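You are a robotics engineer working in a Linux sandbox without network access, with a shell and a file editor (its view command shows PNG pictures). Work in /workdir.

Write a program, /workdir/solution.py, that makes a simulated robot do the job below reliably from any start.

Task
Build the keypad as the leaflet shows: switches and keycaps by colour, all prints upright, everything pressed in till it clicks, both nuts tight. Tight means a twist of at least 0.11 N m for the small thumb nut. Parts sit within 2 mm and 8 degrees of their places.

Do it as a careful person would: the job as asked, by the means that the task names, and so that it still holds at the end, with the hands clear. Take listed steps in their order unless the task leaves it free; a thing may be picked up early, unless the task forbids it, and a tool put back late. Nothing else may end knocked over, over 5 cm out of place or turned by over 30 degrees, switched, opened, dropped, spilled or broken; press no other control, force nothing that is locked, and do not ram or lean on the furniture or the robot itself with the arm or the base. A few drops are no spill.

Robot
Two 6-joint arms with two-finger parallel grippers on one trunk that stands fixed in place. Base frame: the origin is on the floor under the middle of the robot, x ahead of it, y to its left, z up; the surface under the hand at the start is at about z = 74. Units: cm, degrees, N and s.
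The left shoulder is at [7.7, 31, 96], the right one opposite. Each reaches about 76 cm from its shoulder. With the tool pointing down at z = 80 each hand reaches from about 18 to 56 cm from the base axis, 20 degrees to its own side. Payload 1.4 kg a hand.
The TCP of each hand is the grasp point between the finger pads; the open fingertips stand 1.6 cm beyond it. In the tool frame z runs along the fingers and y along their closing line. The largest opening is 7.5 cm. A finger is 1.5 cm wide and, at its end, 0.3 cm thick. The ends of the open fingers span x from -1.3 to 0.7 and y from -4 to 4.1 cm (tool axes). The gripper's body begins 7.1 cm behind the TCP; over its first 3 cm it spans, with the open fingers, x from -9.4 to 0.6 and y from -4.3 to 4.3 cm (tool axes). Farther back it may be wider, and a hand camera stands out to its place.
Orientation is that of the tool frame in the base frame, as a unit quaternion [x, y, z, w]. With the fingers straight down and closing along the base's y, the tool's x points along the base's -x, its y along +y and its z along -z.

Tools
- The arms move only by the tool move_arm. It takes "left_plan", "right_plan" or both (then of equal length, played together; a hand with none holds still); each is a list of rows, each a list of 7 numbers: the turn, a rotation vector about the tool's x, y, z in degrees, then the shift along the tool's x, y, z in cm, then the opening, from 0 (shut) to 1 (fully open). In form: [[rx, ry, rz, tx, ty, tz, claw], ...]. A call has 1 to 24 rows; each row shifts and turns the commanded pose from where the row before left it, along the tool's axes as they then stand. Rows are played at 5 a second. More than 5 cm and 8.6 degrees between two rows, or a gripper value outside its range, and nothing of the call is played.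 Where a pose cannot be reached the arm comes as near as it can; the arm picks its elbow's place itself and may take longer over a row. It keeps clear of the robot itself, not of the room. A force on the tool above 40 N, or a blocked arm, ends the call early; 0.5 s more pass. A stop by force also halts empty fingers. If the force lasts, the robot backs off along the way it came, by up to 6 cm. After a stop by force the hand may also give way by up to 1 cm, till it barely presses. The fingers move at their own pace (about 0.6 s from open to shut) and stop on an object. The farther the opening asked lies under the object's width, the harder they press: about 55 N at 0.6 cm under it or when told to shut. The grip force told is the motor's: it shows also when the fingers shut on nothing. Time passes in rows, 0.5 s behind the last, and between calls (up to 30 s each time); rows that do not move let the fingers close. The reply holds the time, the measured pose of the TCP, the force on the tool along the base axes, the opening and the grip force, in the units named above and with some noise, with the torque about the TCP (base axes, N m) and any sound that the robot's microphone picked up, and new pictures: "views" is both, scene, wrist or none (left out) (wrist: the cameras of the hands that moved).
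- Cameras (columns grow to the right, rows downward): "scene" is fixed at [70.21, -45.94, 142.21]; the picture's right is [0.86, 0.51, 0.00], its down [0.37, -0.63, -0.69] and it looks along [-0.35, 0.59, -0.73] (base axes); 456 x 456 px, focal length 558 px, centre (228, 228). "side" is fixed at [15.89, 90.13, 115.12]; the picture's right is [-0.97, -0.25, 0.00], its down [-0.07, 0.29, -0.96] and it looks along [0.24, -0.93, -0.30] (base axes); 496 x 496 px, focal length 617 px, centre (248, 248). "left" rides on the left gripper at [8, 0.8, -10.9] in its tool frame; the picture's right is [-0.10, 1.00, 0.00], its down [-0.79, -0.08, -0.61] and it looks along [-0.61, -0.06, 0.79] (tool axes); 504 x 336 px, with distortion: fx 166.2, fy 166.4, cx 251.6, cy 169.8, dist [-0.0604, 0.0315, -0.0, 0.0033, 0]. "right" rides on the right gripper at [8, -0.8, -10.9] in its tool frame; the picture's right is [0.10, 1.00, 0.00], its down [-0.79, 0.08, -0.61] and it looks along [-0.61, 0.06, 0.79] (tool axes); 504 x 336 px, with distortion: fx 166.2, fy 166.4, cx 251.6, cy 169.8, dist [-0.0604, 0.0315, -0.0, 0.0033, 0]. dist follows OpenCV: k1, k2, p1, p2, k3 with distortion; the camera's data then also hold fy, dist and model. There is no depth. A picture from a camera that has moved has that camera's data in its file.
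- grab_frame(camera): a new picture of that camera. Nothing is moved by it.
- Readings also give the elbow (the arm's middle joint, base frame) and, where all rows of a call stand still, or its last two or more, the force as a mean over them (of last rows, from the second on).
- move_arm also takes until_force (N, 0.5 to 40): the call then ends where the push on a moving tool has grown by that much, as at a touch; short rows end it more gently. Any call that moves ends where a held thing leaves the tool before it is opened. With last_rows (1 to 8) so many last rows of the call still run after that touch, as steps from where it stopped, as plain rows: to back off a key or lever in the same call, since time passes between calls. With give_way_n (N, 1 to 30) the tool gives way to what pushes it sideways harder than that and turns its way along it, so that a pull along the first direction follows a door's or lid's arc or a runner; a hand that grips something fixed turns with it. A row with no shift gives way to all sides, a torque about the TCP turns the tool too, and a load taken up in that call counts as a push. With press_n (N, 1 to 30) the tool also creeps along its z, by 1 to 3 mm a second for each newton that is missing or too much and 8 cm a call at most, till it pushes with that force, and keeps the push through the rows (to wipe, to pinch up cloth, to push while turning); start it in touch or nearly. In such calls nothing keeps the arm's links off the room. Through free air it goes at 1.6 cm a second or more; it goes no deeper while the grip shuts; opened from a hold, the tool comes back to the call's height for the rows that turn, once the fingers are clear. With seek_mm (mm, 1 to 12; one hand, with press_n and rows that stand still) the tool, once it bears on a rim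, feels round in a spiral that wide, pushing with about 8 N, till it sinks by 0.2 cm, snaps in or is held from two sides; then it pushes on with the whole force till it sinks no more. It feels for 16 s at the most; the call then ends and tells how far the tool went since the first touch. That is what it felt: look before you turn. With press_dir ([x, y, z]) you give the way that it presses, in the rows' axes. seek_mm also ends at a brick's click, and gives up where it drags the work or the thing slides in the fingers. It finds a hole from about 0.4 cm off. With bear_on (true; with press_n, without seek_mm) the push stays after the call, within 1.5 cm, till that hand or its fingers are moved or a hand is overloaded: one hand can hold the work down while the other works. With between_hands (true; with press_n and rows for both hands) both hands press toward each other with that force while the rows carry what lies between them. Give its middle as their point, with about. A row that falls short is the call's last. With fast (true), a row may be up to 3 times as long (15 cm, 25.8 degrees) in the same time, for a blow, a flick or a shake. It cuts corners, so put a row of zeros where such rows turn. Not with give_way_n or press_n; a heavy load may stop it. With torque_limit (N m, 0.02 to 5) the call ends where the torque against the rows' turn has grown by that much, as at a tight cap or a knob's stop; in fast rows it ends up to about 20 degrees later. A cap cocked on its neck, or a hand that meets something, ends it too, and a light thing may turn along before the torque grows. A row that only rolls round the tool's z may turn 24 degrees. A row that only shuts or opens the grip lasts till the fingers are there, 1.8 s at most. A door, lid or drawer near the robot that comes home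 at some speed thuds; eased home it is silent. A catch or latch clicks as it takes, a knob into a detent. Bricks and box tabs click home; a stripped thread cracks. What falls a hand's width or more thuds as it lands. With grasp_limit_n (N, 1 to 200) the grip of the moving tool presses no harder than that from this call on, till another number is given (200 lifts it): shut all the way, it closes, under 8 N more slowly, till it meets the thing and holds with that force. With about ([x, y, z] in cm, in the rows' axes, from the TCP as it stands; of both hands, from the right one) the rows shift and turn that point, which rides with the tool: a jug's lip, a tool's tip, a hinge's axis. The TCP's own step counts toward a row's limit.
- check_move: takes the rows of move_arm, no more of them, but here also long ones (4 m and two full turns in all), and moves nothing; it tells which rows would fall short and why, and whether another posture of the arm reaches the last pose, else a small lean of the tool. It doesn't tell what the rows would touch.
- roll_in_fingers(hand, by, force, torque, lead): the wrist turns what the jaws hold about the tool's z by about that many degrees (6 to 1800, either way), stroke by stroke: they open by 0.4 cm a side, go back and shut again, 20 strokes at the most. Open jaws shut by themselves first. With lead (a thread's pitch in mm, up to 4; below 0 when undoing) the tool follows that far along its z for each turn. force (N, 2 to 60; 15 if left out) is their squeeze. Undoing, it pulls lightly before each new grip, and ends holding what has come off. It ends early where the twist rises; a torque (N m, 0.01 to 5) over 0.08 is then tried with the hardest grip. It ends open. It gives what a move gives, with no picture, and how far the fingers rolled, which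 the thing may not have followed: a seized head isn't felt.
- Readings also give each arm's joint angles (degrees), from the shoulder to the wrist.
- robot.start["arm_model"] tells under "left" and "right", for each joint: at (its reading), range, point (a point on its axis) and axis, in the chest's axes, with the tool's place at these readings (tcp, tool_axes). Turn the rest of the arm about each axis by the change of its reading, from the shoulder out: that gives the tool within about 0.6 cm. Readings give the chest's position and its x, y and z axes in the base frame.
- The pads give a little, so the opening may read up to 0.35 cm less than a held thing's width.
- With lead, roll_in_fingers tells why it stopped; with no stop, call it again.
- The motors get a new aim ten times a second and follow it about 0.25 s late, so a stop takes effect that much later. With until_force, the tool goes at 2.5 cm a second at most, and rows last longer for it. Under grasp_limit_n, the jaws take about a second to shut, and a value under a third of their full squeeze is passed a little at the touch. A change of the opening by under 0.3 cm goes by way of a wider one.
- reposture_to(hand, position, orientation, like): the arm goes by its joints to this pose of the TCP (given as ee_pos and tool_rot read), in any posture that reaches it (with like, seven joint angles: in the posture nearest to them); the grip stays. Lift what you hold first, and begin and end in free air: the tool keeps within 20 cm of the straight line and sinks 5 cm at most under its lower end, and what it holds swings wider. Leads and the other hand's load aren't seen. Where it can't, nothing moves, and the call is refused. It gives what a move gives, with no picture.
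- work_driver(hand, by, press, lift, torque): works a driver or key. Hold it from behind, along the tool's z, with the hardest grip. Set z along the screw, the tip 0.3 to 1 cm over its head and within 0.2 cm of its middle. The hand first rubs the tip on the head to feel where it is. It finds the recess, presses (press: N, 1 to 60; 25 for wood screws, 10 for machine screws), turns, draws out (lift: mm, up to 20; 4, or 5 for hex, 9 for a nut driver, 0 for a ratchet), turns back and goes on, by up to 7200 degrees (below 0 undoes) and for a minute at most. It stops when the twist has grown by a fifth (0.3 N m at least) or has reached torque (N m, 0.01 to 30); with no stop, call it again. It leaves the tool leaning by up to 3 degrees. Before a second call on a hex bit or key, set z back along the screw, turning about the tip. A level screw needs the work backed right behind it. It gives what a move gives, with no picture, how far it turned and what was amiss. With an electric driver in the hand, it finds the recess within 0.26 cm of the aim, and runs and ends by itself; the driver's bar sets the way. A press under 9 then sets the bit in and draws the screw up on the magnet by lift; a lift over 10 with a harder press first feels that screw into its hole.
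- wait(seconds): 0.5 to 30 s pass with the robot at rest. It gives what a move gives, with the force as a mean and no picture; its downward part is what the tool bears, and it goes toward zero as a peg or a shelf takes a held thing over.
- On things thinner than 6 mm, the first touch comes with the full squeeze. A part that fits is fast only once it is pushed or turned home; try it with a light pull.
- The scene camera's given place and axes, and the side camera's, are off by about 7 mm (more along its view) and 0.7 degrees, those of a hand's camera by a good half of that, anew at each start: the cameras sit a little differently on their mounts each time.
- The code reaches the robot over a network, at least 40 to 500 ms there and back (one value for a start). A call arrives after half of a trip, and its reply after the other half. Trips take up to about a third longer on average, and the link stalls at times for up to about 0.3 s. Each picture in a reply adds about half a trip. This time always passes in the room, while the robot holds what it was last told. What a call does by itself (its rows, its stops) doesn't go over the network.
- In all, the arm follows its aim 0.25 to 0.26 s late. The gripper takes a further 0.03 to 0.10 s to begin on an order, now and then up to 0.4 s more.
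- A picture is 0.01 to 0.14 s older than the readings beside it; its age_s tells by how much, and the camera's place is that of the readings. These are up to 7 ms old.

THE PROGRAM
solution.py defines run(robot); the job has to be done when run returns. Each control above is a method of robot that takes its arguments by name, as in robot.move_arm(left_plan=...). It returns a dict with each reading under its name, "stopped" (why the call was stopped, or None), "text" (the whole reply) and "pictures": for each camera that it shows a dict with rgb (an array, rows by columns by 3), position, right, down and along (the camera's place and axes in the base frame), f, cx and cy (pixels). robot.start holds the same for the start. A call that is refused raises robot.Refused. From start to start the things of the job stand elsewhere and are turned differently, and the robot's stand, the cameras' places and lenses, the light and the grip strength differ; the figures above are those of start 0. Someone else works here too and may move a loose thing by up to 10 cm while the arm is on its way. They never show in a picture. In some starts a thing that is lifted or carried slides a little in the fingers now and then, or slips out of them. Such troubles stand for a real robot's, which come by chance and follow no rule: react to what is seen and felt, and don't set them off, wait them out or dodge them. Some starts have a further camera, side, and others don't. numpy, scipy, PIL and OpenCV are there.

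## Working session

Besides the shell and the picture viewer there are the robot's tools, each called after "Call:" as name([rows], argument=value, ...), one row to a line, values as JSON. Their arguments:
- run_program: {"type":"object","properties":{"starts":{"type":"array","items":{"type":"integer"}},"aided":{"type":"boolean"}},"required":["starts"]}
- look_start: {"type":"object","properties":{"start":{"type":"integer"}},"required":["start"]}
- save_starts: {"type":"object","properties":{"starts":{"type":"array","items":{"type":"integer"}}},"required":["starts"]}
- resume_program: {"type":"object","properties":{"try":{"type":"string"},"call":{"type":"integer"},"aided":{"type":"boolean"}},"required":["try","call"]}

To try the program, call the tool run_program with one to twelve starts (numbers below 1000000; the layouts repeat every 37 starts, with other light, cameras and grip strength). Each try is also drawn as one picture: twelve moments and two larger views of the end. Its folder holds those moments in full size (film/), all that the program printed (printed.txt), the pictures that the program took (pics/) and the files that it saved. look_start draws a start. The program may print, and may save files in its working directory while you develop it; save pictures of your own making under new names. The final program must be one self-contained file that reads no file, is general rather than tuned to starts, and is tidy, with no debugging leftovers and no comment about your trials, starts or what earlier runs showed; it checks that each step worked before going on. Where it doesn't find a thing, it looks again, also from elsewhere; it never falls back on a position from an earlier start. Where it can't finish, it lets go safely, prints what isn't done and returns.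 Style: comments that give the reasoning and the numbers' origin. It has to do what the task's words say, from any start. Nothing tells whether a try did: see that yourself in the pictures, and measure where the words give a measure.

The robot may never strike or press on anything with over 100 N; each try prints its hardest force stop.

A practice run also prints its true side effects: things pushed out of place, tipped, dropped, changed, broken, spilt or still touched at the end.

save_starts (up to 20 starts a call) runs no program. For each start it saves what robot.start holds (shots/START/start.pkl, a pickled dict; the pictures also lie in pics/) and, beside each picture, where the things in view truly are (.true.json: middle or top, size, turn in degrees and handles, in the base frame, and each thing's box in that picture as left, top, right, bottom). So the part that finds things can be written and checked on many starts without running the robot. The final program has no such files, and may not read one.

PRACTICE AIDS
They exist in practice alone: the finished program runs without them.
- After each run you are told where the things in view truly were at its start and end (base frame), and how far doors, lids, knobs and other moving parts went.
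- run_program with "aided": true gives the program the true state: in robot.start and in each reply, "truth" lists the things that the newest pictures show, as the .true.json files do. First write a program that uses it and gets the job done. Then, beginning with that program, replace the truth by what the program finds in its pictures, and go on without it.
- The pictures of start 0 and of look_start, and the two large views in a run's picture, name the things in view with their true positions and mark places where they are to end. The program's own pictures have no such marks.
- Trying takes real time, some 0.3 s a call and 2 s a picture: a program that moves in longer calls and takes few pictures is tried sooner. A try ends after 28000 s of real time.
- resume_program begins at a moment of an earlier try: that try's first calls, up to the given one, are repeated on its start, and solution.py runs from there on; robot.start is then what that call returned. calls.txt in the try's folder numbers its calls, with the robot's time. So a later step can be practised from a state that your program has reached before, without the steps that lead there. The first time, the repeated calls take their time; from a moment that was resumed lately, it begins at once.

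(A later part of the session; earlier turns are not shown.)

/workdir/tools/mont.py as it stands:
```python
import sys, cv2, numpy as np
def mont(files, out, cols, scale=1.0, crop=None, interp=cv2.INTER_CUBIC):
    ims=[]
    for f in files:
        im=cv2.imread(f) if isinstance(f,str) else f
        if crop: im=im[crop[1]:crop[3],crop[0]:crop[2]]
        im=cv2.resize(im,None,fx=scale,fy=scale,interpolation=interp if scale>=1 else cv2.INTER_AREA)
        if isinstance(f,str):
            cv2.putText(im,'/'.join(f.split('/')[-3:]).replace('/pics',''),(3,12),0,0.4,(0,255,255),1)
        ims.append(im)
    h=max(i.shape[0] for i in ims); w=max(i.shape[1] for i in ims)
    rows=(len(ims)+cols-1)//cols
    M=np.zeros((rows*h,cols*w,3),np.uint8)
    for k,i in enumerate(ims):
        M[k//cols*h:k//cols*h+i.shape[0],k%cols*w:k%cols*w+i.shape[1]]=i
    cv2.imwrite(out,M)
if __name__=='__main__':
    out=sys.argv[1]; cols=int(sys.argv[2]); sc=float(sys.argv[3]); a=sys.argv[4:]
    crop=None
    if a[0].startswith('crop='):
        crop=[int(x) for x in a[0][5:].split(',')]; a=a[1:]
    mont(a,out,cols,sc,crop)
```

```bash
cd /workdir; cat src/d_shot.py src/e_arm.py
```

```text
# ---------------------------------------------------------------- pictures

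# Silhouette of a finger as its hand's camera sees it: (x, distance from the pad's face, z)
# in tool axes, down the front edge, round the tip and up the back edge. Measured in pictures.
FINGER = np.array([(0.70, 2.09, -4.30), (0.70, 1.13, -2.01), (0.68, 0.74, -1.03), (0.68, 0.49, 0.45),
                   (0.70, 0.26, 1.60), (0.70, 0.01, 1.60), (-0.41, 0.0, 1.60), (-1.88, 0.03, 0.04),
                   (-3.94, 0.18, -2.25)])
FINGER_ROOT = np.array([(-4.5, 0.0, -4.0), (0.7, 0.0, -6.5), (0.7, 2.6, -6.5), (0.7, 2.3, -4.6)])
PALM = np.array([(0.7, -4.6, -4.8), (0.7, 4.6, -4.8), (0.7, 4.9, -8.0), (0.0, 4.0, -13.5),
                 (0.0, -4.0, -13.5), (0.7, -4.9, -8.0)])
TIP = 1.6               # the fingertips stand so far beyond the TCP, from the task


def finger(outline, opening, side):
    return (outline + [0, opening / 2, 0]) * [1, side, 1]


def sample(image, pixels):
    """Interpolated image values at an array of pixel places with two axes before the last."""
    pixels = pixels.astype(np.float32)
    return cv2.remap(image, pixels[..., 0], pixels[..., 1], cv2.INTER_CUBIC, borderMode=cv2.BORDER_REPLICATE)


class Shot:
    """A picture of a hand's camera. `pose` is the best known place of the camera in the room."""

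    def __init__(self, picture, mount, opening):
        self.rgb = picture['rgb'].astype(np.float32)
        self.focal = np.array([picture['f'], picture['fy']])
        self.centre = np.array([picture['cx'], picture['cy']])
        self.lens = np.array(picture['dist'], float)
        self.opening = opening
        self.pose = Pose()
        self.set_mount(mount)

    def set_mount(self, mount):
        """Note where the camera rides on the tool, and which pixels the gripper leaves clear."""
        self.mount = mount
        clear = np.zeros(self.rgb.shape[:2], np.uint8)
        clear[2:-2, 2:-2] = 1
        outline = np.vstack([FINGER, FINGER_ROOT])
        for corners in (finger(outline, self.opening, -1), finger(outline, self.opening, 1), PALM):
            pixels = self.pixels(mount.inv()(corners))
            cv2.fillPoly(clear, [np.round(pixels * 16).astype(np.int32)], 0, shift=4)
        self.clearance = cv2.distanceTransform(clear, cv2.DIST_L2, 3)

    def pixels(self, points):
        """Pixels of points given in camera axes (OpenCV's lens model)."""
        k1, k2, p1, p2, k3 = self.lens
        x, y = np.moveaxis(points[..., :2] / np.maximum(points[..., 2:], 0.5), -1, 0)
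        r = x * x + y * y
        gain = 1 + r * (k1 + r * (k2 + r * k3))
        bent = np.stack([x * gain + 2 * p1 * x * y + p2 * (r + 2 * x * x),
                         y * gain + p1 * (r + 2 * y * y) + 2 * p2 * x * y], -1)
        return np.clip(bent * self.focal + self.centre, -2e3, 2e3)

    def project(self, points):
        return self.pixels(self.pose.inv()(points))

    def rays(self, pixels):
        camera = np.array([[self.focal[0], 0, self.centre[0]], [0, self.focal[1], self.centre[1]], [0, 0, 1]])
        flat = cv2.undistortPoints(np.array(pixels, float).reshape(-1, 1, 2), camera, self.lens)[:, 0]
        return unit(np.c_[flat, np.ones(len(flat))]) @ self.pose.R.T

    def on_level(self, pixels, z):
        rays = self.rays(pixels)
        return self.pose.p + rays * (z - self.pose.p[2]) / np.minimum(rays[:, 2:], -0.05)

    def clear(self, pixels, margin=1.5):
        """Which pixels lie in the picture and off the gripper?"""
        rows, columns = self.clearance.shape
        u = np.clip(np.round(pixels[..., 0]), 0, columns - 1).astype(int)
        v = np.clip(np.round(pixels[..., 1]), 0, rows - 1).astype(int)
        return self.clearance[v, u] > margin

    def edges_near(self, pixels, normals, reach, rising=False):
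        """How far along each normal the strongest near edge lies (pixels), and its step in colour.
        rising: only edges from dark to bright count."""
        along = np.arange(-reach - 1, reach + 1.01, 0.5)
        profile = sample(self.rgb, pixels[:, None] + along[:, None] * normals[:, None])
        change = profile[:, 2:] - profile[:, :-2]
        slope = np.maximum(change.sum(2), 0) / 3 ** 0.5 if rising else np.linalg.norm(change, axis=2)
        left, middle, right = slope[:, :-2], slope[:, 1:-1], slope[:, 2:]
        along = along[2:-2]
        peaks = np.where((middle >= left) & (middle > right), middle, 0)
        best = np.arange(len(pixels)), np.argmax(peaks * np.exp(-0.7 * (along / reach) ** 2), 1)
        bend = np.minimum(left[best] - 2 * middle[best] + right[best], -1e-6)
        return along[best[1]] + 0.25 * np.clip((left[best] - right[best]) / bend, -1, 1), peaks[best]


class Fit:
    """A shape's pose, refined until its edges lie on a picture's edges.

    spread: the prior's standard deviations about the guess (three turns in radians, three
    shifts in cm, room axes). info: what the picture alone tells of those six numbers.
    share: the part of the edges in clear view that were found. count: how many that is."""

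    MIN_STEP = 9.0      # grey levels per pixel; the grain stays below it
    EDGE_SD = 0.45      # pixels; more than one sample's scatter, as neighbours err alike

    def __init__(self, shot, shape, guess, spread, reach=3.0, behind=None):
        self.pose, self.info, self.share, self.count, self.in_view = guess, np.zeros((6, 6)), 0.0, 0, 0.0
        prior = np.diag(np.asarray(spread, float) ** -2)
        reaches = [r for r in (12, 9, 9, 6, 6, 4.5, 4.5, 3, 3, 2, 2, 1.5, 1.5) if r <= reach]
        for k, r in enumerate(reaches):
            if k % 3 == 0:
                samples = shape.seen_from(self.pose.inv()(shot.pose.p))
                whole = len(samples)
                if behind is not None:
                    samples = samples[~behind.hides(self.pose(samples[:, :3]), shot.pose.p, -0.12)]
            points = self.pose(samples[:, :3])
            pixels = shot.project(points)
            clear = shot.clear(pixels, 1.0 + 0.5 * r)
            if clear.sum() < 5:
                self.share, self.count = 0.0, 0
                return
            points, pixels = points[clear], pixels[clear]
            tangent = shot.project(points + 0.01 * samples[clear, 3:6] @ self.pose.R.T) - pixels
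            normals = unit(tangent[:, ::-1] * [1, -1] + 1e-12)
            offset, strength = shot.edges_near(pixels, normals, r)
            rate = np.stack([np.sum((shot.project(points + 0.01 * e) - pixels) * normals, 1) * 100
                             for e in np.eye(3)], 1)
            J = np.c_[np.cross(points - self.pose.p, rate), rate]
            found = strength > self.MIN_STEP
            pull, step = prior @ guess.minus(self.pose), np.zeros(6)
            for width in (0.6, 0.3, 0.2, 0.2):
                weight = found * np.minimum(1, strength / 30) / (1 + ((offset - J @ step) / (width * r)) ** 2)
                self.info = (J.T * weight) @ J / self.EDGE_SD ** 2
                step = np.linalg.solve(self.info + prior, (J.T * weight) @ offset / self.EDGE_SD ** 2 + pull)
            self.pose = self.pose.nudged(step)
        self.pull = (J.T * weight) @ (offset - J @ step) / self.EDGE_SD ** 2
        self.count = int(np.sum(found & (abs(offset - J @ step) < 0.6)))
        self.share, self.in_view = self.count / len(found), len(found) / whole
        self.last = (pixels, normals, offset - J @ step, weight, J, samples[clear])


# ---------------------------------------------------------------- the arms

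DOWN = np.diag([-1.0, 1.0, -1.0])       # fingers straight down, closing along y
FULL_OPENING = 7.5
# Where the hand cameras ride on the tool by design (place in cm, turn in degrees).
MOUNTS = {'left': ((8.01, 0.775, -10.835), (-28.47, -31.36, 91.76)),
          'right': ((8.01, -0.777, -10.84), (-30.59, -27.71, 81.10))}
MOUNT_SPREAD = np.r_[np.full(3, 0.005), np.full(3, 0.3)]


class Chain:
    """The six joints of an arm, from the robot's own model."""

    JOINTS = [0, 1, 3, 4, 5, 6]         # the model's third joint is a dummy

    def __init__(self, model, chest):
        self.zero = np.array(model['at'])[self.JOINTS]
        self.low, self.high = np.array(model['range'])[self.JOINTS].T
        self.points = chest(np.array(model['point'])[self.JOINTS])
        self.axes = unit(np.array(model['axis'])[self.JOINTS]) @ chest.R.T
        self.tool = chest * Pose(model['tcp'], Rotation.from_matrix(np.array(model['tool_axes']).T).as_matrix())

    def forward(self, joints):
        """The tool's pose, and how it is nudged by one degree of each joint."""
        R, p, axes, points = np.eye(3), np.zeros(3), [], []
        for axis, point, angle in zip(self.axes, self.points, np.radians(joints - self.zero)):
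            axes.append(R @ axis)
            points.append(R @ point + p)
            R = R @ turn(axis * angle)
            p = points[-1] - R @ point
        tool = Pose(p, R) * self.tool
        return tool, np.radians(np.c_[axes, np.cross(axes, tool.p - points)].T)

    def inverse(self, pose, joints):
        """Joint angles for a pose, by damped least squares, and by how much they miss it (cm)."""
        weight = np.array([20, 20, 20, 1, 1, 1])
        for _ in range(30):
            tool, J = self.forward(joints)
            miss, J = pose.minus(tool) * weight, J * weight[:, None]
            if norm(miss) < 0.002:
                break
            step = np.linalg.solve(J.T @ J + 3e-4 * np.eye(6), J.T @ miss)
            joints = np.clip(joints + step * min(1, 25 / abs(step).max()), self.low, self.high)
        return joints, norm(miss)


class Arm:
    """One arm. Its methods speak of the tool's true pose; `errors` links that to the readings.

    errors: per joint an offset, a part that grows with the angle and a part that grows with
    the weight's lever (degrees); then a shift of the shoulder and a nudge of the camera."""

    SPREAD = np.r_[np.full(6, 3.0), np.full(12, 1.0), np.full(3, 0.3)]
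    BAND = np.array([0.2, 0.7, 0.45, 0.25, 0.28, 0.35])     # degrees that friction leaves each joint behind
    MIDDLE = np.array([0, 35, 85, 55, 90, 0.0])      # a usual working posture

    def __init__(self, robot, name):
        start = robot.start
        self.robot, self.name, self.side = robot, name, 1 if name == 'left' else -1
        self.chain = Chain(start['arm_model'][name], Pose(start['chest position'], np.array(start['chest axes']).T))
        self.shoulder = self.chain.points[0]
        self.design = Pose(MOUNTS[name][0], turn(np.radians(MOUNTS[name][1])))
        self.errors = np.zeros(27)
        self.note(start)
        self.aim, self.claw = self.read, min(1.0, self.opening / FULL_OPENING)
        self.heard = ''
        self.band = np.array([-self.BAND, self.BAND])

    def note(self, reply):
        self.reply = reply
        self.read = Pose(reply[self.name + '_ee_pos'], Rotation.from_quat(reply[self.name + '_tool_rot']).as_matrix())
        self.joints = np.array(reply[self.name + '_joint angles'])[Chain.JOINTS]
        self.joints = self.chain.inverse(self.read, self.joints)[0]     # the pose is read more finely
        self.opening = reply[self.name + '_grip_width']
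        self.force = np.array(reply[self.name + '_wrist_force'])

    @property
    def mount(self):
        return self.design.nudged(self.errors[21:])

    @property
    def tool(self):
        return self.corrected(self.read, self.joints)[0]

    def corrected(self, read, joints):
        """The true pose for a reading, and how it is nudged by each of the errors but the camera's."""
        told, J = self.chain.forward(joints)
        parts = np.c_[np.eye(6), np.diag((joints - self.MIDDLE) / 60), np.diag(np.degrees(J[5]) / 30)]
        true, J = self.chain.forward(joints + parts @ self.errors[:18])
        return (true * told.inv() * read).moved(self.errors[18:21]), np.c_[J @ parts, np.eye(6)[:, 3:]]

    def bearing(self, point):
        return float(np.degrees(np.arctan2(*(point - self.shoulder)[1::-1])))

    def solve(self, pose):
        """The reading and the joint angles at which the tool truly has this pose (None: out of reach)."""
        bearing = self.bearing(pose.p)
        roll = wrap(np.degrees(np.arctan2(-pose.R[0, 1], pose.R[1, 1])) - bearing)
        joints = self.MIDDLE + self.side * np.array([-bearing, 0, 0, 0, 0, np.clip(roll, -110, 110)])
        read = pose
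        for _ in range(3):
            joints, miss = self.chain.inverse(read, joints)
            if miss > 3:
                break
            read = read * self.corrected(read, joints)[0].inv() * pose
        return (read, joints) if miss < 0.02 else (None, None)

    def leant(self, pose):
        """The pose with the fingers leaning away from the shoulder as far as it takes to reach it."""
        outward = about_z(self.bearing(pose.p))
        for lean in range(0, 65, 8):
            leaning = Pose(pose.p, outward @ about_y(-lean) @ outward.T @ pose.R)
            if self.solve(leaning)[0]:
                return leaning
        return pose

    def call(self, rows, **options):
        """Play rows, in as many calls as that takes, and keep track of the commanded pose."""
        rows = [[float(x) for x in row] for row in rows]
        self.heard = ''
        for k in range(0, len(rows), 24):
            self.note(self.robot.move_arm(**{self.name + '_plan': rows[k:k + 24]}, views='none', **options))
            self.heard += self.reply['text']
            for row in rows[k:k + 24]:
                self.aim = self.aim * Pose(row[3:6], turn(np.radians(row[:3])))
            if self.reply['stopped']:
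                break
        if self.reply['stopped']:
            self.aim = self.read
        return not self.reply['stopped']

    @property
    def lag(self):
        """How far each joint stands behind its command."""
        return self.chain.inverse(self.aim, self.joints)[0] - self.joints

    def play(self, path, **options):
        """Command a row of joint angles."""
        poses = [self.aim] + [self.chain.forward(joints)[0] for joints in path]
        steps = [a.inv() * b for a, b in zip(poses, poses[1:])]
        return self.call([[*np.degrees(turn_vector(d.R)), *d.p, self.claw] for d in steps], **options)

    def steer(self, pose, rows=1, learn=0.6):
        """One step to a near pose. Each joint that has to move is commanded past its goal by
        its dead band, and that band is learnt from where the joint ends up."""
        miss, lag = self.solve(pose)[1] - self.joints, self.lag
        moves, way = abs(miss) > 0.07, (miss > 0).astype(int)
        lead = np.where(moves, self.band[way, range(6)], lag)
        self.play([self.joints + lead + moves * miss * (k + 1) / rows for k in range(rows)])
        self.band[way, range(6)] += learn * moves * (self.lag - lead)

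    def rows_to(self, read, joints, pace):
        """Rows along a straight line. The turn follows the joints, so the wrist never rolls past its end."""
        first = self.chain.inverse(self.aim, self.joints)[0]
        n = int(max(1, np.ceil(norm(read.p - self.aim.p) / pace)))
        while True:
            ways = [self.aim.R, *[self.chain.forward(first + (joints - first) * k / n)[0].R for k in range(1, n)], read.R]
            turns = [np.degrees(turn_vector(a.T @ b)) for a, b in zip(ways, ways[1:])]
            if max(map(norm, turns)) < 8.3 * max(1, pace / 5):
                return [[*t, *((read.p - self.aim.p) @ R / n), self.claw] for t, R in zip(turns, ways)]
            n += 1

    def move(self, pose, opening=None, pace=4.5, rest=0, **options):
        """Go straight to a pose, `pace` cm a row at most. Tells whether nothing stopped the arm."""
        read, joints = self.solve(pose)
        if read is None:
            raise Trouble(f'the {self.name} hand cannot reach {pose.p.round(1)}')
        if opening is not None:
            self.claw = min(1.0, opening / FULL_OPENING)
        rows = self.rows_to(read, joints, pace) + [[0] * 6 + [self.claw]] * rest
        return self.call(rows, **options, **({'fast': True} if pace > 5 else {}))

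    def shift(self, step, pace=4.5, rest=0, **options):
        """Nudge the commanded pose by a shift, or by a turn and a shift (room axes)."""
        step = np.r_[np.zeros(6 - len(step)), step]
        n = int(max(1, np.ceil(norm(step[3:]) / pace), np.ceil(norm(step[:3]) / 0.14)))
        poses = [self.aim.nudged(step * k / n) for k in range(n + 1)]
        rows = [[*np.degrees(turn_vector(d.R)), *d.p, self.claw] for d in (a.inv() * b for a, b in zip(poses, poses[1:]))]
        return self.call(rows + [[0] * 6 + [self.claw]] * rest, **options)

    def grip(self, opening, **options):
        self.claw = min(1.0, opening / FULL_OPENING)
        self.call([[0] * 6 + [self.claw]] * 2, **options)

    def look(self):
        reply = self.robot.grab_frame(camera=self.name)
        return self.shot_of(reply['pictures'][self.name])

    def shot_of(self, picture):
        shot = Shot(picture, self.mount, self.opening)
        shot.arm, shot.read, shot.joints, shot.slip = self, self.read, self.joints, np.zeros(6)
        shot.pose = self.tool * self.mount
        return shot

    def find_mount(self, shot):
        """Fit the fingers' outline in a picture: that tells how the camera truly sits on the tool."""
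        ends = np.array([(a, b) for side in (-1, 1) for outline in [finger(FINGER, shot.opening, side)[::-side]]
                         for a, b in zip(outline, outline[1:])])
        edges = np.array([s[:6] for a, b in ends for s in edge_samples(a, b, UP, UP, False)])[::2]
        nudge, prior = np.zeros(6), np.diag(MOUNT_SPREAD ** -2)
        for reach in (10, 7, 5, 4, 3, 2, 2, 1.5, 1.5):
            def seen(step, points=edges[:, :3]):
                return shot.pixels(self.design.nudged(nudge + step).inv()(points))
            pixels = seen(0)
            normals = unit((seen(0, edges[:, :3] + 0.01 * edges[:, 3:]) - pixels)[:, ::-1] * [1, -1])
            offset, strength = shot.edges_near(pixels, normals, reach, rising=True)
            J = np.stack([np.sum((seen(1e-4 * e) - pixels) * normals, 1) * 1e4 for e in np.eye(6)], 1)
            weight = (strength > 20) / (1 + (offset / (0.3 * reach)) ** 2) / Fit.EDGE_SD ** 2
            info = (J.T * weight) @ J + prior
            nudge = nudge + np.linalg.solve(info, (J.T * weight) @ offset - prior @ nudge)
        self.errors[21:], self.mount_fit = nudge, (nudge, info)
        return float(np.mean((strength > 20) & (abs(offset) < 0.6)))
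```

```bash
cd /workdir; cat src/f_world.py exp/dbg.py exp/p0.py exp/p5.py
```

```text
# ---------------------------------------------------------------- what is where

UPRIGHT = np.array([0.002, 0.002, 1.0, 10.0, 10.0, 0.01])      # spread of a thing that stands on the table
ANYHOW = np.array([0.3, 0.3, 1.0, 10.0, 10.0, 2.0])            # and of one that may lie on something
SLIP = np.r_[np.full(3, 0.003), np.full(3, 0.07)]              # what the arm's model leaves unexplained


class Thing:
    def __init__(self, kind, pose, colour=None):
        self.kind, self.colour, self.shape = kind, colour, SHAPES[kind]
        self.name = f'{colour} {kind}' if colour else kind
        self.spread = ANYHOW if kind in ('board', 'plate') else UPRIGHT
        self.pose = self.first = pose


def lever(arm_of_force):
    """Carries a nudge about one point over to a point that far from it."""
    x, y, z = arm_of_force
    A = np.eye(6)
    A[3:, :3] = [[0, z, -y], [-z, 0, x], [y, -x, 0]]
    return A


def both(R):
    return np.kron(np.eye(2), R)


class Sighting:
    """A fit of a thing in a picture, kept in the camera's axes."""

    def __init__(self, shot, thing, fit):
        self.shot, self.thing, self.pose = shot, thing, shot.pose.inv() * fit.pose
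        B = both(shot.pose.R)
        self.info, self.pull, self.misfit = B.T @ fit.info @ B, B.T @ fit.pull, 0.0


def adjust(arms, sightings, rounds=3):
    """Find the arms' errors and the things' poses that agree best with all sightings (Gauss-Newton)."""
    shots = list(dict.fromkeys(s.shot for s in sightings))
    things = list(dict.fromkeys(s.thing for s in sightings))
    ends = np.cumsum([27] * len(arms) + [6] * len(shots + things))
    at = {key: np.arange(a, b) for key, a, b in zip([*arms, *shots, *things], [0, *ends], ends)}
    for k in range(rounds + 1):
        H, g, rates = np.zeros((ends[-1], ends[-1])), np.zeros(ends[-1]), {}

        def expect(index, miss, info):
            H[np.ix_(index, index)] += info
            g[index] += info @ miss
        for arm in arms:
            expect(at[arm][:21], -arm.errors[:21], np.diag(Arm.SPREAD ** -2))
            expect(at[arm][21:], arm.mount_fit[0] - arm.errors[21:], arm.mount_fit[1])
        for thing in things:
            expect(at[thing], thing.first.minus(thing.pose), np.diag(thing.spread ** -2))
        for shot in shots:
            expect(at[shot], -shot.slip, np.diag(SLIP ** -2))
            tool, J = shot.arm.corrected(shot.read, shot.joints)
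            shot.pose = tool.nudged(shot.slip) * shot.arm.mount
            A = lever(shot.pose.p - tool.p)
            rates[shot] = np.c_[A @ J, both(tool.R), A]
        if k == rounds:
            return
        for s in sightings:
            B = both(s.shot.pose.R.T)
            J = B @ np.c_[np.eye(6), -lever(s.thing.pose.p - s.shot.pose.p) @ rates[s.shot]]
            miss = s.pose.minus(s.shot.pose.inv() * s.thing.pose)
            s.misfit = miss @ s.info @ miss + 2 * miss @ s.pull
            weight = 1 / (1 + max(s.misfit, 0) / 60) if k else 1.0
            index = np.r_[at[s.thing], at[s.shot.arm], at[s.shot]]
            H[np.ix_(index, index)] += weight * J.T @ s.info @ J
            g[index] += weight * J.T @ (s.info @ miss + s.pull)
        step = np.linalg.solve(H, g)
        for arm in arms:
            arm.errors += step[at[arm]]
        for shot in shots:
            shot.slip = shot.slip + step[at[shot]]
        for thing in things:
            thing.pose = thing.pose.nudged(step[at[thing]])
import pickle,time,os
np.set_printoptions(precision=2, suppress=True, linewidth=170)
def kind_of(name):
    for k,w in(('base','base'),('board','board'),('plate','plate'),('nut','nut'),('knob','knob'),('display','display'),('controller','controller'),('switch','key switch'),('cap','keycap')):
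        if w in name: return k
def draw(shot,items,sc=2,crop=None):
    im=cv2.resize(shot.rgb[:,:,::-1].astype(np.uint8),None,fx=sc,fy=sc,interpolation=cv2.INTER_CUBIC)
    for sh,pose,*col in items:
        s=sh.seen_from(pose.inv()(shot.pose.p)); u=shot.project(pose(s[:,:3]))
        for a in u[shot.clear(u)]: cv2.circle(im,tuple(np.round((a+0.5)*sc-0.5).astype(int)),0 if sc<4 else 1,col[0] if col else(255,0,255),-1)
    return im if crop is None else im[crop[1]*sc:crop[3]*sc,crop[0]*sc:crop[2]*sc]
def truth_things(T):
    return [Thing(kind_of(t['name']),standing(*t['centre'][:2],t['yaw'],t['foot_top_z'][0]),t['name'].split()[0] if 'key' in t['name'].split()[1][:3] else None) for t in T if kind_of(t['name'])]
def say(*a):
    open('log.txt','a').write(' '.join(f'{x:.2f}' if isinstance(x,float) else str(x) for x in a)+'\n')
def ps(P): return f'[{P.p[0]:.2f} {P.p[1]:.2f} {P.p[2]:.2f} yaw {P.yaw:.1f} tilt {P.tilt:.1f}]'
class Counted:
    """dev wrapper: counts calls, logs the texts"""
    def __init__(s,r): s.r=r; s.n=0; s.start=r.start; s.Refused=r.Refused; s.truth=r.start.get('truth')
    def __getattr__(s,k):
        f=getattr(s.r,k)
        def g(**kw):
            rep=f(**kw); s.n+=1
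            if rep.get('truth'): s.truth=rep['truth']
            open('texts.txt','a').write(f"--- {s.n} {k} {({a:b for a,b in kw.items() if 'plan' not in a})}\n"+'\n'.join(l for l in rep['text'].split('\n') if not l.startswith(('chest','truth')) and 'elbow' not in l)+'\n')
            return rep
        return g
SHOTS=[]
def keep(shot,tag,items):
    SHOTS.append(dict(tag=tag,rgb=shot.rgb.astype(np.uint8),pose=(shot.pose.p,shot.pose.R),mount=(shot.mount.p,shot.mount.R),opening=shot.opening,focal=shot.focal,centre=shot.centre,lens=shot.lens,items=[(k,P.p,P.R) for k,P in items]))
    cv2.imwrite(f'dbg_{len(SHOTS):03d}_{tag}.png',draw(shot,[(SHAPES[k],P) for k,P in items],3))
    pickle.dump(SHOTS,open('shots.pkl','wb'))
def setup(robot,k):
    st=pickle.load(open(f'/workdir/shots/{k}/start.pkl','rb')); robot.start=dict(robot.start,arm_model=st['arm_model'])
    arms={n:Arm(robot,n) for n in('left','right')}; E=pickle.load(open(f'/workdir/v/err{k}.pkl','rb'))
    for n,a in arms.items(): a.errors=E[n]
    return arms
def park(a):
    a.move(a.leant(Pose([*a.tool.p[:2],max(86,a.tool.p[2])],a.tool.R)))
    a.move(Pose([24,a.side*38,94],DOWN),pace=9)
def grasp_of(o,t,gz,gx=0):
    R=about_z(o)@about_y(-t)@DOWN
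    return Pose(np.array([gx,0,gz+0.55*np.sin(np.radians(t))])-R@[0.15,0,TIP],R)
def settle(a,pose,tol=0.06,tries=6,tag=''):
    for k in range(tries):
        d=pose.minus(a.tool); e=max(norm(d[3:]),norm(d[:3])*7)
        if e<tol: break
        a.shift(d)
    d=pose.minus(a.tool); say('  settle',tag,k,np.degrees(d[:3]),d[3:])
def in_hand(a,shot,kind,held):
    tool=shot.pose*shot.mount.inv(); room=shot.pose; shot.pose=shot.mount
    held=a.first; f=Fit(shot,SHAPES[kind],held,[0.02,0.03,0.03,0.3,0.05,0.05],4.5); shot.pose=room
    d=f.pose.minus(held); say('  in hand',kind,'share',f.share,f.count,np.degrees(d[:3]),d[3:],'sd',np.sqrt(np.diag(np.linalg.pinv(f.info)))[3:])
    return f.pose
GZ=dict(board=-0.2,plate=0.0,nut=0.25,display=0.7,controller=0.75,switch=0.55,cap=0.15,knob=0.4)
WID=dict(board=5.6,plate=5.6,nut=1.6,display=1.9,controller=1.8,switch=1.6,cap=1.8,knob=2.0)
def pick(a,th,o,t=0,gz=None,**kw):
    G=grasp_of(o,t,GZ[th.kind] if gz is None else gz); op=min(7.5,WID[th.kind]+1.6)
    a.move(a.leant((th.pose*G).raised(6)),opening=op,pace=9); a.move((th.pose*G).raised(3),rest=1)
    s=a.look(); sp=[0.02,0.02,0.03,0.3,0.3,0.15] if th.kind in('board','plate') else [0.003,0.003,0.1 if th.kind not in('nut','knob') else 1e-4,0.3,0.3,0.03]
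    f=Fit(s,th.shape,th.pose,sp,6); say('pick',th.name,ps(th.pose),'->',ps(f.pose),f.share,f.count); th.pose=f.pose; keep(s,'pick_'+th.kind,[(th.kind,th.pose)])
    T=th.pose*G; a.move(T.raised(0.6),pace=2); d=T.raised(0.6).minus(a.tool); a.shift(d+[0,0,0,0,0,-0.5],pace=1); settle(a,T,0.08,4)
    held=a.tool.inv()*th.pose; a.grip(0,**kw); say('  grip',a.opening,a.reply[a.name+'_finger_force'],'F',a.force)
    nominal=G.inv(); a.first=held=Pose([held.p[0],0,held.p[2]],nominal.R)
    a.move(T.raised(2),pace=1.5); a.move(a.leant(T.raised(5)),rest=1); s=a.look(); held=in_hand(a,s,th.kind,held); keep(s,'held_'+th.kind,[(th.kind,a.tool*held)])
    return held
def pad_shape(pad): return sum((SHAPES[k].at(P) for k,P in pad[1:]),SHAPES[pad[0][0]].at(pad[0][1]))
def align(a,kind,held,base,pad,seat,lift,rounds=3):
    sh=pad_shape(pad)
    for k in range(rounds+1):
        s=a.look(); held=in_hand(a,s,kind,held)
        f=Fit(s,sh,standing(*base.pose.p[:2],base.pose.yaw),[0.004,0.004,0.02,0.3,0.3,0.1],4.5,behind=SHAPES[kind].at(a.tool*held)); base.pose=f.pose
        T=(base.pose*seat).raised(lift)*held.inv(); d=(base.pose*seat).raised(lift).minus(a.tool*held)
        say('  align',kind,ps(f.pose),f.share,f.count,'sd',np.sqrt(np.diag(np.linalg.pinv(f.info)))[2:]*[57,1,1,1],'miss',np.degrees(d[:3]),d[3:])
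        keep(s,'align_'+kind,[(kind,a.tool*held)]+[(q,base.pose*P) for q,P in pad])
        if k==rounds or (norm(d[3:5])<0.06 and abs(d[2])<(0.005 if kind in('board','plate') else 0.03)): break
        settle(a,T,0.05,6)
    return held
def status(a,tag,held=None,base=None,seat=None):
    r=a.reply; extra=[l for l in r['text'].split('\n') if not l.startswith(('left','right','time','chest','truth','stopped'))]
    d=(base.pose*seat).inv()*(a.tool*held) if held else None
    say(' ',tag,'n',a.robot.n,'t',r['time_s'],'stop',r['stopped'],'F',a.force,'w',a.opening,'rel',d and (d.p,round(d.yaw,1),round(d.tilt,1)),extra)
def truth(robot,*names):
    robot.grab_frame(camera='scene')
    say('  TRUTH',[(t['name'],t['centre'],t['yaw'],t['tilt'],t['foot_top_z']) for t in robot.truth if any(n in t['name'] for n in names)])
LAG=[]
_call=Arm.call
def call(self,rows,**o):
    q0=self.chain.inverse(self.read,self.joints)[0]; r=_call(self,rows,**o)
    if self.aim is not self.read and not o.get('press_n'):
        LAG.append((self.name,q0,self.chain.inverse(self.read,self.joints)[0],self.chain.inverse(self.aim,self.joints)[0],len(rows),self.force,self.opening)); pickle.dump(LAG,open('lag.pkl','wb'))
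    return r
Arm.call=call
def tool_call(a,name,**kw):
    a.note(getattr(a.robot,name)(hand=a.name,**kw)); a.aim=a.read; a.claw=min(1,a.opening/7.5)
    say(' ',name,kw,'n',a.robot.n,'t',a.reply['time_s'],'stop',a.reply['stopped'],ps(a.tool),'q',a.joints,'w',a.opening,'F',a.force,a.reply[a.name+'_torque'],[l for l in a.reply['text'].split('\n') if not l.startswith(('left','right','time','chest','truth','stopped'))])
def run(robot):
    robot=Counted(robot); k=15 if abs(robot.truth[0]['centre'][0]-41)<0.2 else 8
    arms=setup(robot,k); OUT=[]; rng=np.random.default_rng(1); B=truth_things(robot.truth)[0].pose
    park(arms['left']); park(arms['right'])
    for a in arms.values():
        for x,yaw in((-1,-90),(-4,-30)):
            T=standing(*B([x*a.side,0,0])[:2],yaw*a.side,74+1.75)*grasp_of(0,0,0)
            a.move(a.leant(T.raised(6)),opening=0)
            for k in range(6):
                H=T.moved([*rng.normal(0,0.5,2),2.2]); a.move(H.raised(1.5).moved([*rng.normal(0,0.5,2),0])); E=[]
                for i in range(5): a.steer(H); E.append(a.tool.minus(H))
                for i in range(4): G=H.raised(-0.25*(i+1)); a.steer(G); E.append(a.tool.minus(G))
                OUT.append(('steer',a.name,x,np.array(E),a.band.copy()))
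            a.move(T.raised(1)); a.move(T.raised(-0.5),pace=0.5)
            for d in([0,0,-1],[0,0,-1],[0.7,0,-1],[-1.4,0,0],[0.7,0.7,-1],[0,-1.4,0],[0,0.7,-1],[0,0,2]):
                a.shift(d,pace=0.5,rest=4); OUT.append(('press',a.name,a.joints,a.lag,np.array(a.reply[a.name+'_mean force']),np.array(a.reply[a.name+'_torque']),a.tool.minus(T),a.aim.minus(a.read)))
            a.move(a.leant(T.raised(6)),pace=1)
        pickle.dump(OUT,open('out.pkl','wb')); park(a)
    pickle.dump(OUT,open('out.pkl','wb'))
```

```bash
cd /workdir; cat tools/lib.py; cat exp/p4.py exp/p2.py exp/p1.py; cat > tools/an14.py <<'E'
import pickle,numpy as np
np.set_printoptions(precision=2,suppress=True,linewidth=170)
for k in(15,8):
    O=pickle.load(open(f'/workdir/runs/014_start{k}/out.pkl','rb'))
    S=[o for o in O if o[0]=='steer']
    E=np.array([o[3] for o in S])
    print(k,len(S))
    print(' lateral rms by step (mm)',10*np.sqrt((E[:,:,3:5]**2).sum(2).mean(0)))
    print(' lateral max',10*np.sqrt((E[:,:,3:5]**2).sum(2)).max(0))
    print(' z rms',10*np.sqrt((E[:,:,5]**2).mean(0)))
    print(' rot rms',np.degrees(np.sqrt((E[:,:,:3]**2).sum(2).mean(0))))
    for o in S[5::6]: print(o[1],o[2],o[4].ravel())
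    for o in O:
        if o[0]=='press': print(o[1],'lag',o[3],'F',o[4],'T',o[5],'pos',o[6][3:],np.degrees(o[6][:3]),'aim',o[7][3:])
E
python tools/an14.py
```

```text
import glob,pickle,sys,json,time,os
sys.path.insert(0,'/workdir/tools')
from mont import mont
for f in sorted(glob.glob('/workdir/src/*.py')): exec(compile(open(f).read(),f,'exec'))
np.set_printoptions(precision=2, suppress=True, linewidth=170)
exec(open('/workdir/exp/dbg.py').read())
class FakeRobot:
    def __init__(s,start): s.start=start
def run(robot):
    robot=Counted(robot); arms=setup(robot,15); L,R=arms['left'],arms['right']
    things=truth_things(pickle.load(open('/workdir/runs/006_start15/log.pkl','rb'))[0]['rep']['truth']); get=lambda k,c=None:[t for t in things if t.kind==k and (c is None or t.colour==c)]
    base=get('base')[0]; pad=[('plate',Pose([0,0,2.0]))]; last=None
    jobs=[(get('controller')[0],L,0,10,Pose([2.3,1.5,1.93]),0.5,(0,0)),
          (get('switch','blue')[0],L,0,0,Pose([*KEYS[0],1.93]),0.5,(0,0)),
          (get('switch','green')[0],L,0,0,Pose([*KEYS[1],1.93]),0.5,(0.15,0)),
          (get('switch','yellow')[0],L,0,0,Pose([*KEYS[2],1.93]),0.5,(0,0.2)),
          (get('cap','yellow')[0],R,180,0,Pose([*KEYS[2],2.9]),0.6,(0,0)),
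          (get('cap','green')[0],L,0,0,Pose([*KEYS[1],2.9]),0.6,(0.15,0)),
          (get('knob')[0],L,0,0,Pose([*SHAFTS[0],2.9]),1.0,(0,0))]
    for th,a,o,t,seat,depth,off in jobs:
        try:
            if last not in(None,a): park(last)
            last=a; kind=th.kind
            if kind=='switch': th.pose=standing(*th.pose.p[:2],wrap(th.pose.yaw+60,90)-60)
            if kind=='knob': th.pose=standing(*th.pose.p[:2],-60)
            if th.name=='yellow cap': th.pose=standing(*th.pose.p[:2],th.pose.yaw+180)
            if th.name=='green cap': th=get('cap','blue')[0]; th.pose=standing(*th.pose.p[:2],th.pose.yaw+90); a=R; o=180
            last=a
            held=pick(a,th,o,t); lift=depth+0.6
            a.move((base.pose*seat).raised(3.5)*held.inv())
            a.move((base.pose*seat).raised(lift)*held.inv(),rest=1,pace=1)
            held=align(a,kind,held,base,pad,seat,lift,1); status(a,'aligned',held,base,seat)
            for k in range(9):
                d=(base.pose*seat.moved([*off,0])).minus(a.tool*held); a.shift([*d[:3]*0.5,*d[3:5]*0.6,-0.3]); status(a,'down',held,base,seat)
                if a.force[2]>3: break
            dirn=[float(x) for x in -a.tool.R[2]]
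            a.call([[0]*6+[a.claw]]*10,press_n=6,press_dir=dirn); status(a,'press6',held,base,seat); a.aim=a.read
            s=a.look(); keep(s,'down',[(kind,a.tool*held)]); truth(robot,'base',th.name.replace(' switch',' key switch').replace(' cap',' keycap'))
            a.call([[0]*6+[a.claw]]*10,press_n=20,seek_mm=3,press_dir=dirn); status(a,'seek20',held,base,seat); a.aim=a.read
            a.grip(a.opening+0.6); status(a,'open'); a.shift([0,0,3.5],rest=1); truth(robot,'base',th.name.replace(' switch',' key switch').replace(' cap',' keycap'))
            s=a.look(); f=Fit(s,pad_shape(pad),base.pose,[0.004,0.004,0.02,0.3,0.3,0.1],4.5); g=Fit(s,th.shape,f.pose*seat,[0.01,0.01,0.02,0.05,0.05,0.3],6); say('placed',ps(f.pose.inv()*g.pose),g.share); keep(s,'placed',[(kind,g.pose)])
            pad.append((kind,seat)); a.shift([0,0,2]); say('CHECKPOINT',robot.n)
        except Trouble as e: say('TROUBLE',e); a.shift([0,0,3])
    park(last)
def run(robot):
    robot=Counted(robot); arms=setup(robot,15); L,R=arms['left'],arms['right']
    things=truth_things(pickle.load(open('/workdir/runs/006_start15/log.pkl','rb'))[0]['rep']['truth']); get=lambda k,c=None:[t for t in things if t.kind==k and (c is None or t.colour==c)]
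    base=get('base')[0]; pad=[('base',Pose()),('board',Pose([0,0,1.77])),('plate',Pose([0,0,1.98]))]
    a=R; th=get('nut')[1]; th.pose=standing(*th.pose.p[:2],30)
    held=pick(a,th,0); seat=standing(*STUDS[1],120,2.4); kind='nut'; lift=0.85+0.6
    a.move((base.pose*seat).raised(5)*held.inv())
    a.move((base.pose*seat).raised(lift)*held.inv(),rest=1,pace=1)
    held=align(a,kind,held,base,pad,seat,lift); status(a,'aligned',held,base,seat)
    for k in range(10):
        d=(base.pose*seat).minus(a.tool*held); a.shift([*d[:3]*0.5,*d[3:5]*0.5,-0.2]); status(a,'down',held,base,seat)
        if a.force[2]>3: break
    a.call([[0]*6+[a.claw]]*8,press_n=5); status(a,'press',held,base,seat); a.aim=a.read
    s=a.look(); keep(s,'down',[(kind,a.tool*held)]); truth(robot,'base','nut'); say('CHECKPOINT',robot.n)
    for k in range(5):
        tool_call(a,'roll_in_fingers',by=720,lead=0.7,torque=0.14); truth(robot,'base','nut'); s=a.look(); keep(s,'roll',[(kind,a.tool*held)])
    a.shift([0,0,4],rest=1); s=a.look(); keep(s,'placed',[(q,base.pose*P) for q,P in pad])
    park(a); say('CHECKPOINT',robot.n)
def run(robot):
    robot=Counted(robot); arms=setup(robot,15); L,R=arms['left'],arms['right']
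    say(robot.check_move(left_plan=[[0,0,0,0,0,1,1]])['text'])
    things=truth_things(robot.start['truth']); get=lambda k,c=None:[t for t in things if t.kind==k and (c is None or t.colour==c)]
    base=get('base')[0]; pad=[('base',Pose())]
    park(L); park(R)
    for kind,a,o,z in(('board',L,0,1.65),('plate',R,180,1.82)):
        th=get(kind)[0]; held=pick(a,th,o); seat=Pose([0,0,z])
        a.move((base.pose*seat).raised(7)*held.inv()); lift=3.3-z+(0.5 if kind=='board' else 0.9)
        a.move((base.pose*seat).raised(lift+2)*held.inv(),rest=1); held=align(a,kind,held,base,pad,seat,lift+2,0)
        a.move((base.pose*seat).raised(lift)*held.inv(),rest=1,pace=1)
        held=align(a,kind,held,base,pad,seat,lift); status(a,'aligned',held,base,seat)
        for k in range(14):
            d=(base.pose*seat).minus(a.tool*held); a.shift([*d[:3]*0.5,*d[3:5]*0.5,-0.2]); status(a,'down',held,base,seat)
            if a.force[2]>12: break
        s=a.look(); keep(s,'down',[(kind,a.tool*held)])
        a.call([[0]*6+[a.claw]]*8,press_n=10); status(a,'press',held,base,seat); a.aim=a.read
        a.grip(7.0); status(a,'open'); a.shift([0,0,4],rest=1); truth(robot,'base',kind)
        s=a.look(); f=Fit(s,th.shape,base.pose*seat,[0.02,0.02,0.02,0.2,0.2,0.3],6); say('placed',ps(base.pose.inv()*f.pose),f.share); keep(s,'placed',[(kind,f.pose)])
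        pad.append((kind,seat)); park(a); say('CHECKPOINT',robot.n)
15 24
 lateral rms by step (mm) [2.37 2.35 1.78 1.79 1.54 1.86 1.97 1.57 1.98]
 lateral max [6.91 7.31 4.47 3.41 3.32 4.78 4.23 3.2  5.08]
 z rms [3.   2.19 1.78 1.61 1.44 1.67 2.05 1.53 1.43]
 rot rms [0.43 0.42 0.37 0.39 0.36 0.43 0.44 0.37 0.39]
left -1 [-0.22 -1.19  0.53 -0.53 -0.04  0.02  0.16  0.48  1.    0.01  0.26  0.21]
left -4 [-0.27 -1.07  0.62 -0.66 -0.1   0.07  0.05  0.5   1.09 -0.42  0.26  0.14]
right -1 [-0.02 -0.96 -0.12  0.24 -0.05 -0.04  0.02  0.45  0.38  0.03  0.01  0.34]
right -4 [ 0.2  -1.09 -0.39 -0.49  0.01  0.03  0.21  0.43  0.77  0.11  0.04  0.43]
left lag [-0.14  1.86  0.28 -1.29 -0.01  0.03] F [-0.65  0.17  4.94] T [0.01 0.01 0.02] pos [ 0.08 -0.24  0.14] [-0.59 -0.59 -0.17] aim [-0.09  0.25 -1.64]
left lag [-0.14  2.83  0.62 -2.6  -0.01  0.03] F [-0.24 -0.54  7.89] T [0.03 0.03 0.03] pos [ 0.07 -0.23  0.1 ] [-0.59 -0.59 -0.17] aim [-0.08  0.24 -2.6 ]
left lag [-0.53  3.98  0.36 -4.39 -0.   -0.52] F [-4.01  2.06 10.56] T [-0.1   0.02 -0.01] pos [ 0.2  -0.15  0.05] [ 0.05  0.03 -0.01] aim [ 0.5   0.15 -3.54]
left lag [-0.01  3.35  1.81 -3.62 -1.05  0.17] F [ 0.01 -1.25 12.26] T [ 0.04  0.09 -0.02] pos [-0.03 -0.26  0.03] [-0.36 -1.78 -0.16] aim [-0.69  0.27 -3.54]
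left lag [-0.92  4.33  2.08 -4.87 -1.03 -0.9 ] F [-2.07 -1.93 15.37] T [0.04 0.06 0.02] pos [ 0.11 -0.13 -0.04] [-0.36 -1.79  0.  ] aim [-0.13  0.84 -4.47]
left lag [-0.03  4.87  0.7  -5.64 -1.15 -0.04] F [-3.55  2.64 13.62] T [-0.08  0.06 -0.02] pos [ 0.06 -0.33  0.02] [ 0.83 -0.78  0.  ] aim [-0.07 -0.37 -4.52]
left lag [-0.47  5.41  2.01 -6.92 -1.15 -0.47] F [-1.97  0.35 18.4 ] T [-0.14  0.09 -0.01] pos [ 0.09 -0.21 -0.04] [ 0.44 -1.17  0.  ] aim [-0.1   0.21 -5.46]
left lag [-0.46  3.37  1.6  -4.34 -1.15 -0.54] F [-0.33 -1.06 11.86] T [-0.05  0.04  0.03] pos [ 0.1  -0.22  0.05] [ 0.36 -1.24  0.08] aim [-0.11  0.22 -3.55]
left lag [-0.03  1.2   1.57 -2.07 -0.01 -0.  ] F [ 0.52 -0.65  5.62] T [-0.01  0.03  0.03] pos [ 0.29 -0.25  0.11] [-0.41 -0.54 -0.03] aim [-0.29  0.25 -1.61]
left lag [-0.08  2.16  1.95 -3.41 -0.01 -0.05] F [ 0.73 -0.57  8.77] T [0.05 0.05 0.  ] pos [ 0.26 -0.28  0.07] [-0.41 -0.54 -0.03] aim [-0.26  0.28 -2.57]
left lag [-0.4   3.56  1.19 -4.91 -0.02 -0.49] F [-3.26  2.11 10.89] T [-0.02 -0.1   0.01] pos [ 0.36 -0.18  0.02] [0.12 0.12 0.08] aim [ 0.34  0.18 -3.52]
left lag [ 0.29  3.19  2.42 -3.88  0.06  0.45] F [ 1.64 -0.31 12.48] T [ 0.06  0.07 -0.01] pos [ 0.11 -0.33  0.  ] [-1.08 -1.28 -0.17] aim [-0.82  0.34 -3.51]
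left lag [-0.39  4.39  2.3  -5.09  0.38 -0.48] F [-2.47  1.27 14.31] T [ 0.03  0.02 -0.02] pos [ 0.31 -0.11 -0.04] [-1.24 -1.    0.08] aim [-0.32  0.82 -4.47]
left lag [ 0.4   4.56  1.49 -5.92  0.09  0.54] F [-2.35  2.76 14.16] T [ 0.   -0.04 -0.02] pos [ 0.2  -0.43 -0.04] [-0.16 -0.03 -0.14] aim [-0.2  -0.27 -4.46]
left lag [-0.04  5.    3.08 -7.7   0.12 -0.01] F [-0.21  0.13 18.91] T [0.09 0.09 0.  ] pos [ 0.24 -0.27 -0.06] [-0.32 -0.22 -0.03] aim [-0.24  0.27 -5.44]
left lag [-0.02  3.25  2.02 -4.52  0.1   0.  ] F [ 1.04 -0.65 12.73] T [0.04 0.06 0.03] pos [ 0.26 -0.26 -0.  ] [-0.52 -0.51 -0.03] aim [-0.26  0.26 -3.5 ]
right lag [-0.07  2.05  0.14 -1.36 -0.11 -0.08] F [-1.42 -0.3   5.32] T [-0.03  0.01  0.01] pos [0.14 0.16 0.14] [ 0.46 -0.69 -0.01] aim [-0.14 -0.16 -1.64]
right lag [-0.11  3.1   0.53 -2.79 -0.11 -0.12] F [-1.3   0.18  9.26] T [-0.02  0.02  0.01] pos [0.13 0.19 0.13] [ 0.47 -0.69 -0.01] aim [-0.13 -0.19 -2.63]
right lag [-0.57  4.19  0.46 -4.84 -0.04 -0.57] F [-4.26 -0.9  12.07] T [ 0.07 -0.04 -0.01] pos [0.21 0.19 0.06] [-0.17  0.1   0.  ] aim [ 0.49 -0.18 -3.57]
right lag [ 0.    3.68  1.69 -3.92 -0.89  0.15] F [-0.59  0.41 14.13] T [0.07 0.05 0.02] pos [-0.    0.27  0.05] [ 0.31 -1.65  0.13] aim [-0.71 -0.27 -3.53]
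right lag [ 0.01  5.17  0.72 -6.04 -1.09 -0.01] F [-4.2  -2.44 16.62] T [0.13 0.02 0.05] pos [0.07 0.34 0.01] [-0.87 -0.62 -0.02] aim [-0.07  0.37 -4.51]
right lag [-1.02  4.77  1.85 -5.38 -0.86 -0.72] F [-3.69  1.26 18.06] T [0.14 0.03 0.08] pos [ 0.11  0.15 -0.01] [ 0.15 -1.49  0.29] aim [-0.12 -0.85 -4.47]
right lag [-0.44  5.78  2.08 -7.67 -0.83 -0.29] F [-4.96 -1.7  19.87] T [0.13 0.05 0.05] pos [ 0.11  0.25 -0.03] [-0.48 -0.7   0.14] aim [-0.11 -0.24 -5.47]
right lag [-0.4   3.59  1.73 -5.01 -0.83 -0.17] F [-1.44  1.35 13.73] T [0.08 0.03 0.04] pos [0.13 0.22 0.08] [-0.41 -0.78  0.22] aim [-0.13 -0.21 -3.58]
right lag [ 0.11  1.75  0.7  -1.89 -0.03  0.19] F [ 0.58 -0.03  6.29] T [-0.01  0.03  0.03] pos [0.24 0.03 0.12] [ 0.28 -0.48  0.08] aim [-0.24 -0.03 -1.62]
right lag [ 0.09  2.76  1.11 -3.34 -0.14  0.03] F [-1.1  -0.98  9.1 ] T [-0.03  0.04 -0.01] pos [0.25 0.03 0.1 ] [ 0.18 -0.51 -0.06] aim [-0.25 -0.03 -2.59]
right lag [-0.16  3.68  1.27 -5.67  0.05 -0.31] F [-3.14 -1.5  11.66] T [ 0.01 -0.09  0.02] pos [ 0.37 -0.03  0.03] [-0.36  0.62 -0.15] aim [ 0.34  0.03 -3.54]
right lag [ 0.45  3.47  2.33 -4.52 -0.04  0.52] F [ 1.3   0.1  14.11] T [-0.06  0.08  0.02] pos [0.14 0.1  0.06] [ 0.68 -1.08  0.07] aim [-0.85 -0.1  -3.54]
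right lag [ 0.62  4.64  1.85 -7.02 -0.05  0.72] F [-2.59 -2.71 15.55] T [ 0.03 -0.1   0.02] pos [0.19 0.2  0.  ] [-0.3   0.4   0.09] aim [-0.19  0.51 -4.51]
right lag [-0.24  4.32  2.86 -6.5   0.32 -0.41] F [ 0.16  0.7  17.63] T [-0.08  0.08 -0.01] pos [ 0.35 -0.12  0.  ] [ 0.6  -0.39 -0.16] aim [-0.35 -0.58 -4.5 ]
right lag [ 0.17  5.96  1.88 -7.53  0.29  0.25] F [-2.4  -2.14 19.79] T [-0.03  0.05 -0.03] pos [ 0.23  0.08 -0.04] [ 0.41 -0.1   0.09] aim [-0.23 -0.08 -5.46]
right lag [ 0.15  3.62  1.7  -5.01  0.3   0.24] F [ 0.42 -0.24 13.7 ] T [-0.02  0.06 -0.02] pos [0.21 0.08 0.03] [ 0.41 -0.1   0.09] aim [-0.21 -0.08 -3.53]
8 12
 lateral rms by step (mm) [2.13 1.39 1.77 1.55 1.16 1.43 1.15 1.04 1.22]
 lateral max [3.88 2.45 4.29 3.46 2.17 2.39 1.83 1.81 2.37]
 z rms [1.83 1.21 1.03 0.82 0.76 1.25 0.87 0.63 1.02]
 rot rms [0.47 0.29 0.39 0.36 0.31 0.33 0.37 0.31 0.36]
left -1 [-0.31 -0.75 -0.69  0.04 -0.15 -0.17  0.09  0.7  -0.06  0.42  0.14  0.14]
left -4 [-0.29 -0.76 -0.38 -0.14 -0.23 -0.16 -0.13  0.47  0.28  0.3  -0.07  0.04]
left lag [-0.09  1.84  0.49 -1.51 -0.1  -0.18] F [-0.36 -0.4   6.22] T [0.08 0.02 0.02] pos [ 0.2  -0.21 -0.  ] [-0.41 -0.7   0.08] aim [-0.21  0.21 -1.51]
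left lag [-0.04  2.98  0.76 -2.93 -0.1  -0.12] F [-1.25 -0.33  9.67] T [0.1  0.02 0.03] pos [ 0.22 -0.17 -0.07] [-0.41 -0.7   0.08] aim [-0.23  0.17 -2.44]
left lag [-0.49  4.06  0.79 -5.17 -0.2  -0.63] F [-4.51  0.87 13.55] T [-0.08  0.08 -0.02] pos [ 0.3  -0.14 -0.19] [0.34 0.17 0.13] aim [ 0.39  0.13 -3.3 ]
left lag [-0.1   3.6   1.95 -4.12 -1.17 -0.15] F [-1.07 -0.99 14.13] T [0.01 0.1  0.07] pos [ 0.12 -0.28 -0.16] [ 0.05 -1.88  0.07] aim [-0.82  0.29 -3.35]
left lag [-1.18  5.1   1.48 -5.08 -1.24 -1.39] F [-4.04 -0.86 18.1 ] T [0.04 0.06 0.01] pos [ 0.21 -0.16 -0.25] [ 0.05 -1.87  0.23] aim [-0.21  0.86 -4.26]
left lag [-0.06  5.22  0.93 -6.18 -1.41 -0.32] F [-4.12  1.71 17.19] T [-0.06  0.06 -0.04] pos [ 0.14 -0.35 -0.24] [ 1.13 -0.89  0.27] aim [-0.13 -0.35 -4.24]
left lag [-0.59  5.77  2.35 -8.   -1.42 -0.86] F [-3.63 -1.13 22.8 ] T [-0.09  0.14 -0.05] pos [ 0.23 -0.24 -0.34] [ 1.04 -0.95  0.27] aim [-0.22  0.24 -5.14]
left lag [-0.58  3.65  1.64 -4.82 -1.48 -0.85] F [-1.6  -1.51 15.28] T [-0.04  0.07 -0.03] pos [ 0.23 -0.21 -0.16] [ 0.87 -1.27  0.28] aim [-0.23  0.21 -3.33]
left lag [-0.03  1.63  0.81 -1.6  -0.01 -0.02] F [-0.73  0.65  5.38] T [0.03 0.06 0.  ] pos [ 0.33 -0.2  -0.06] [-0.4  -0.73 -0.01] aim [-0.34  0.2  -1.46]
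left lag [-0.02  2.72  1.14 -3.02 -0.   -0.01] F [-0.99  0.9   9.33] T [ 0.07  0.06 -0.07] pos [ 0.34 -0.2  -0.14] [-0.4  -0.73 -0.01] aim [-0.35  0.2  -2.38]
left lag [-0.21  3.58  1.47 -5.72 -0.05 -0.3 ] F [-3.18  1.08 12.92] T [ 0.   -0.04 -0.04] pos [ 0.44 -0.06 -0.24] [0.36 0.6  0.09] aim [ 0.25  0.05 -3.25]
left lag [ 0.26  3.47  2.42 -4.37 -0.02  0.39] F [ 1.2  -0.01 14.55] T [0.1  0.11 0.02] pos [ 0.26 -0.27 -0.19] [-0.7  -1.35 -0.13] aim [-0.97  0.27 -3.34]
left lag [-0.56  4.82  2.06 -5.76  0.03 -0.67] F [-2.2   0.35 17.18] T [ 0.11  0.14 -0.02] pos [ 0.37 -0.03 -0.3 ] [-0.58 -0.89  0.11] aim [-0.39  0.72 -4.22]
left lag [ 0.41  4.77  1.78 -6.65 -0.37  0.56] F [-1.73  2.01 16.46] T [ 0.1   0.1  -0.01] pos [ 0.31 -0.35 -0.31] [ 0.39 -0.15 -0.15] aim [-0.31 -0.34 -4.19]
left lag [-0.04  5.58  2.76 -8.28 -0.31 -0.14] F [-0.61  0.27 21.42] T [0.09 0.15 0.  ] pos [ 0.39 -0.15 -0.38] [ 0.24 -0.2   0.11] aim [-0.4   0.15 -5.12]
left lag [-0.07  3.13  2.65 -5.71 -0.32 -0.17] F [ 0.71 -0.5  13.91] T [0.1  0.13 0.03] pos [ 0.38 -0.17 -0.21] [ 0.24 -0.21  0.11] aim [-0.39  0.17 -3.29]
```

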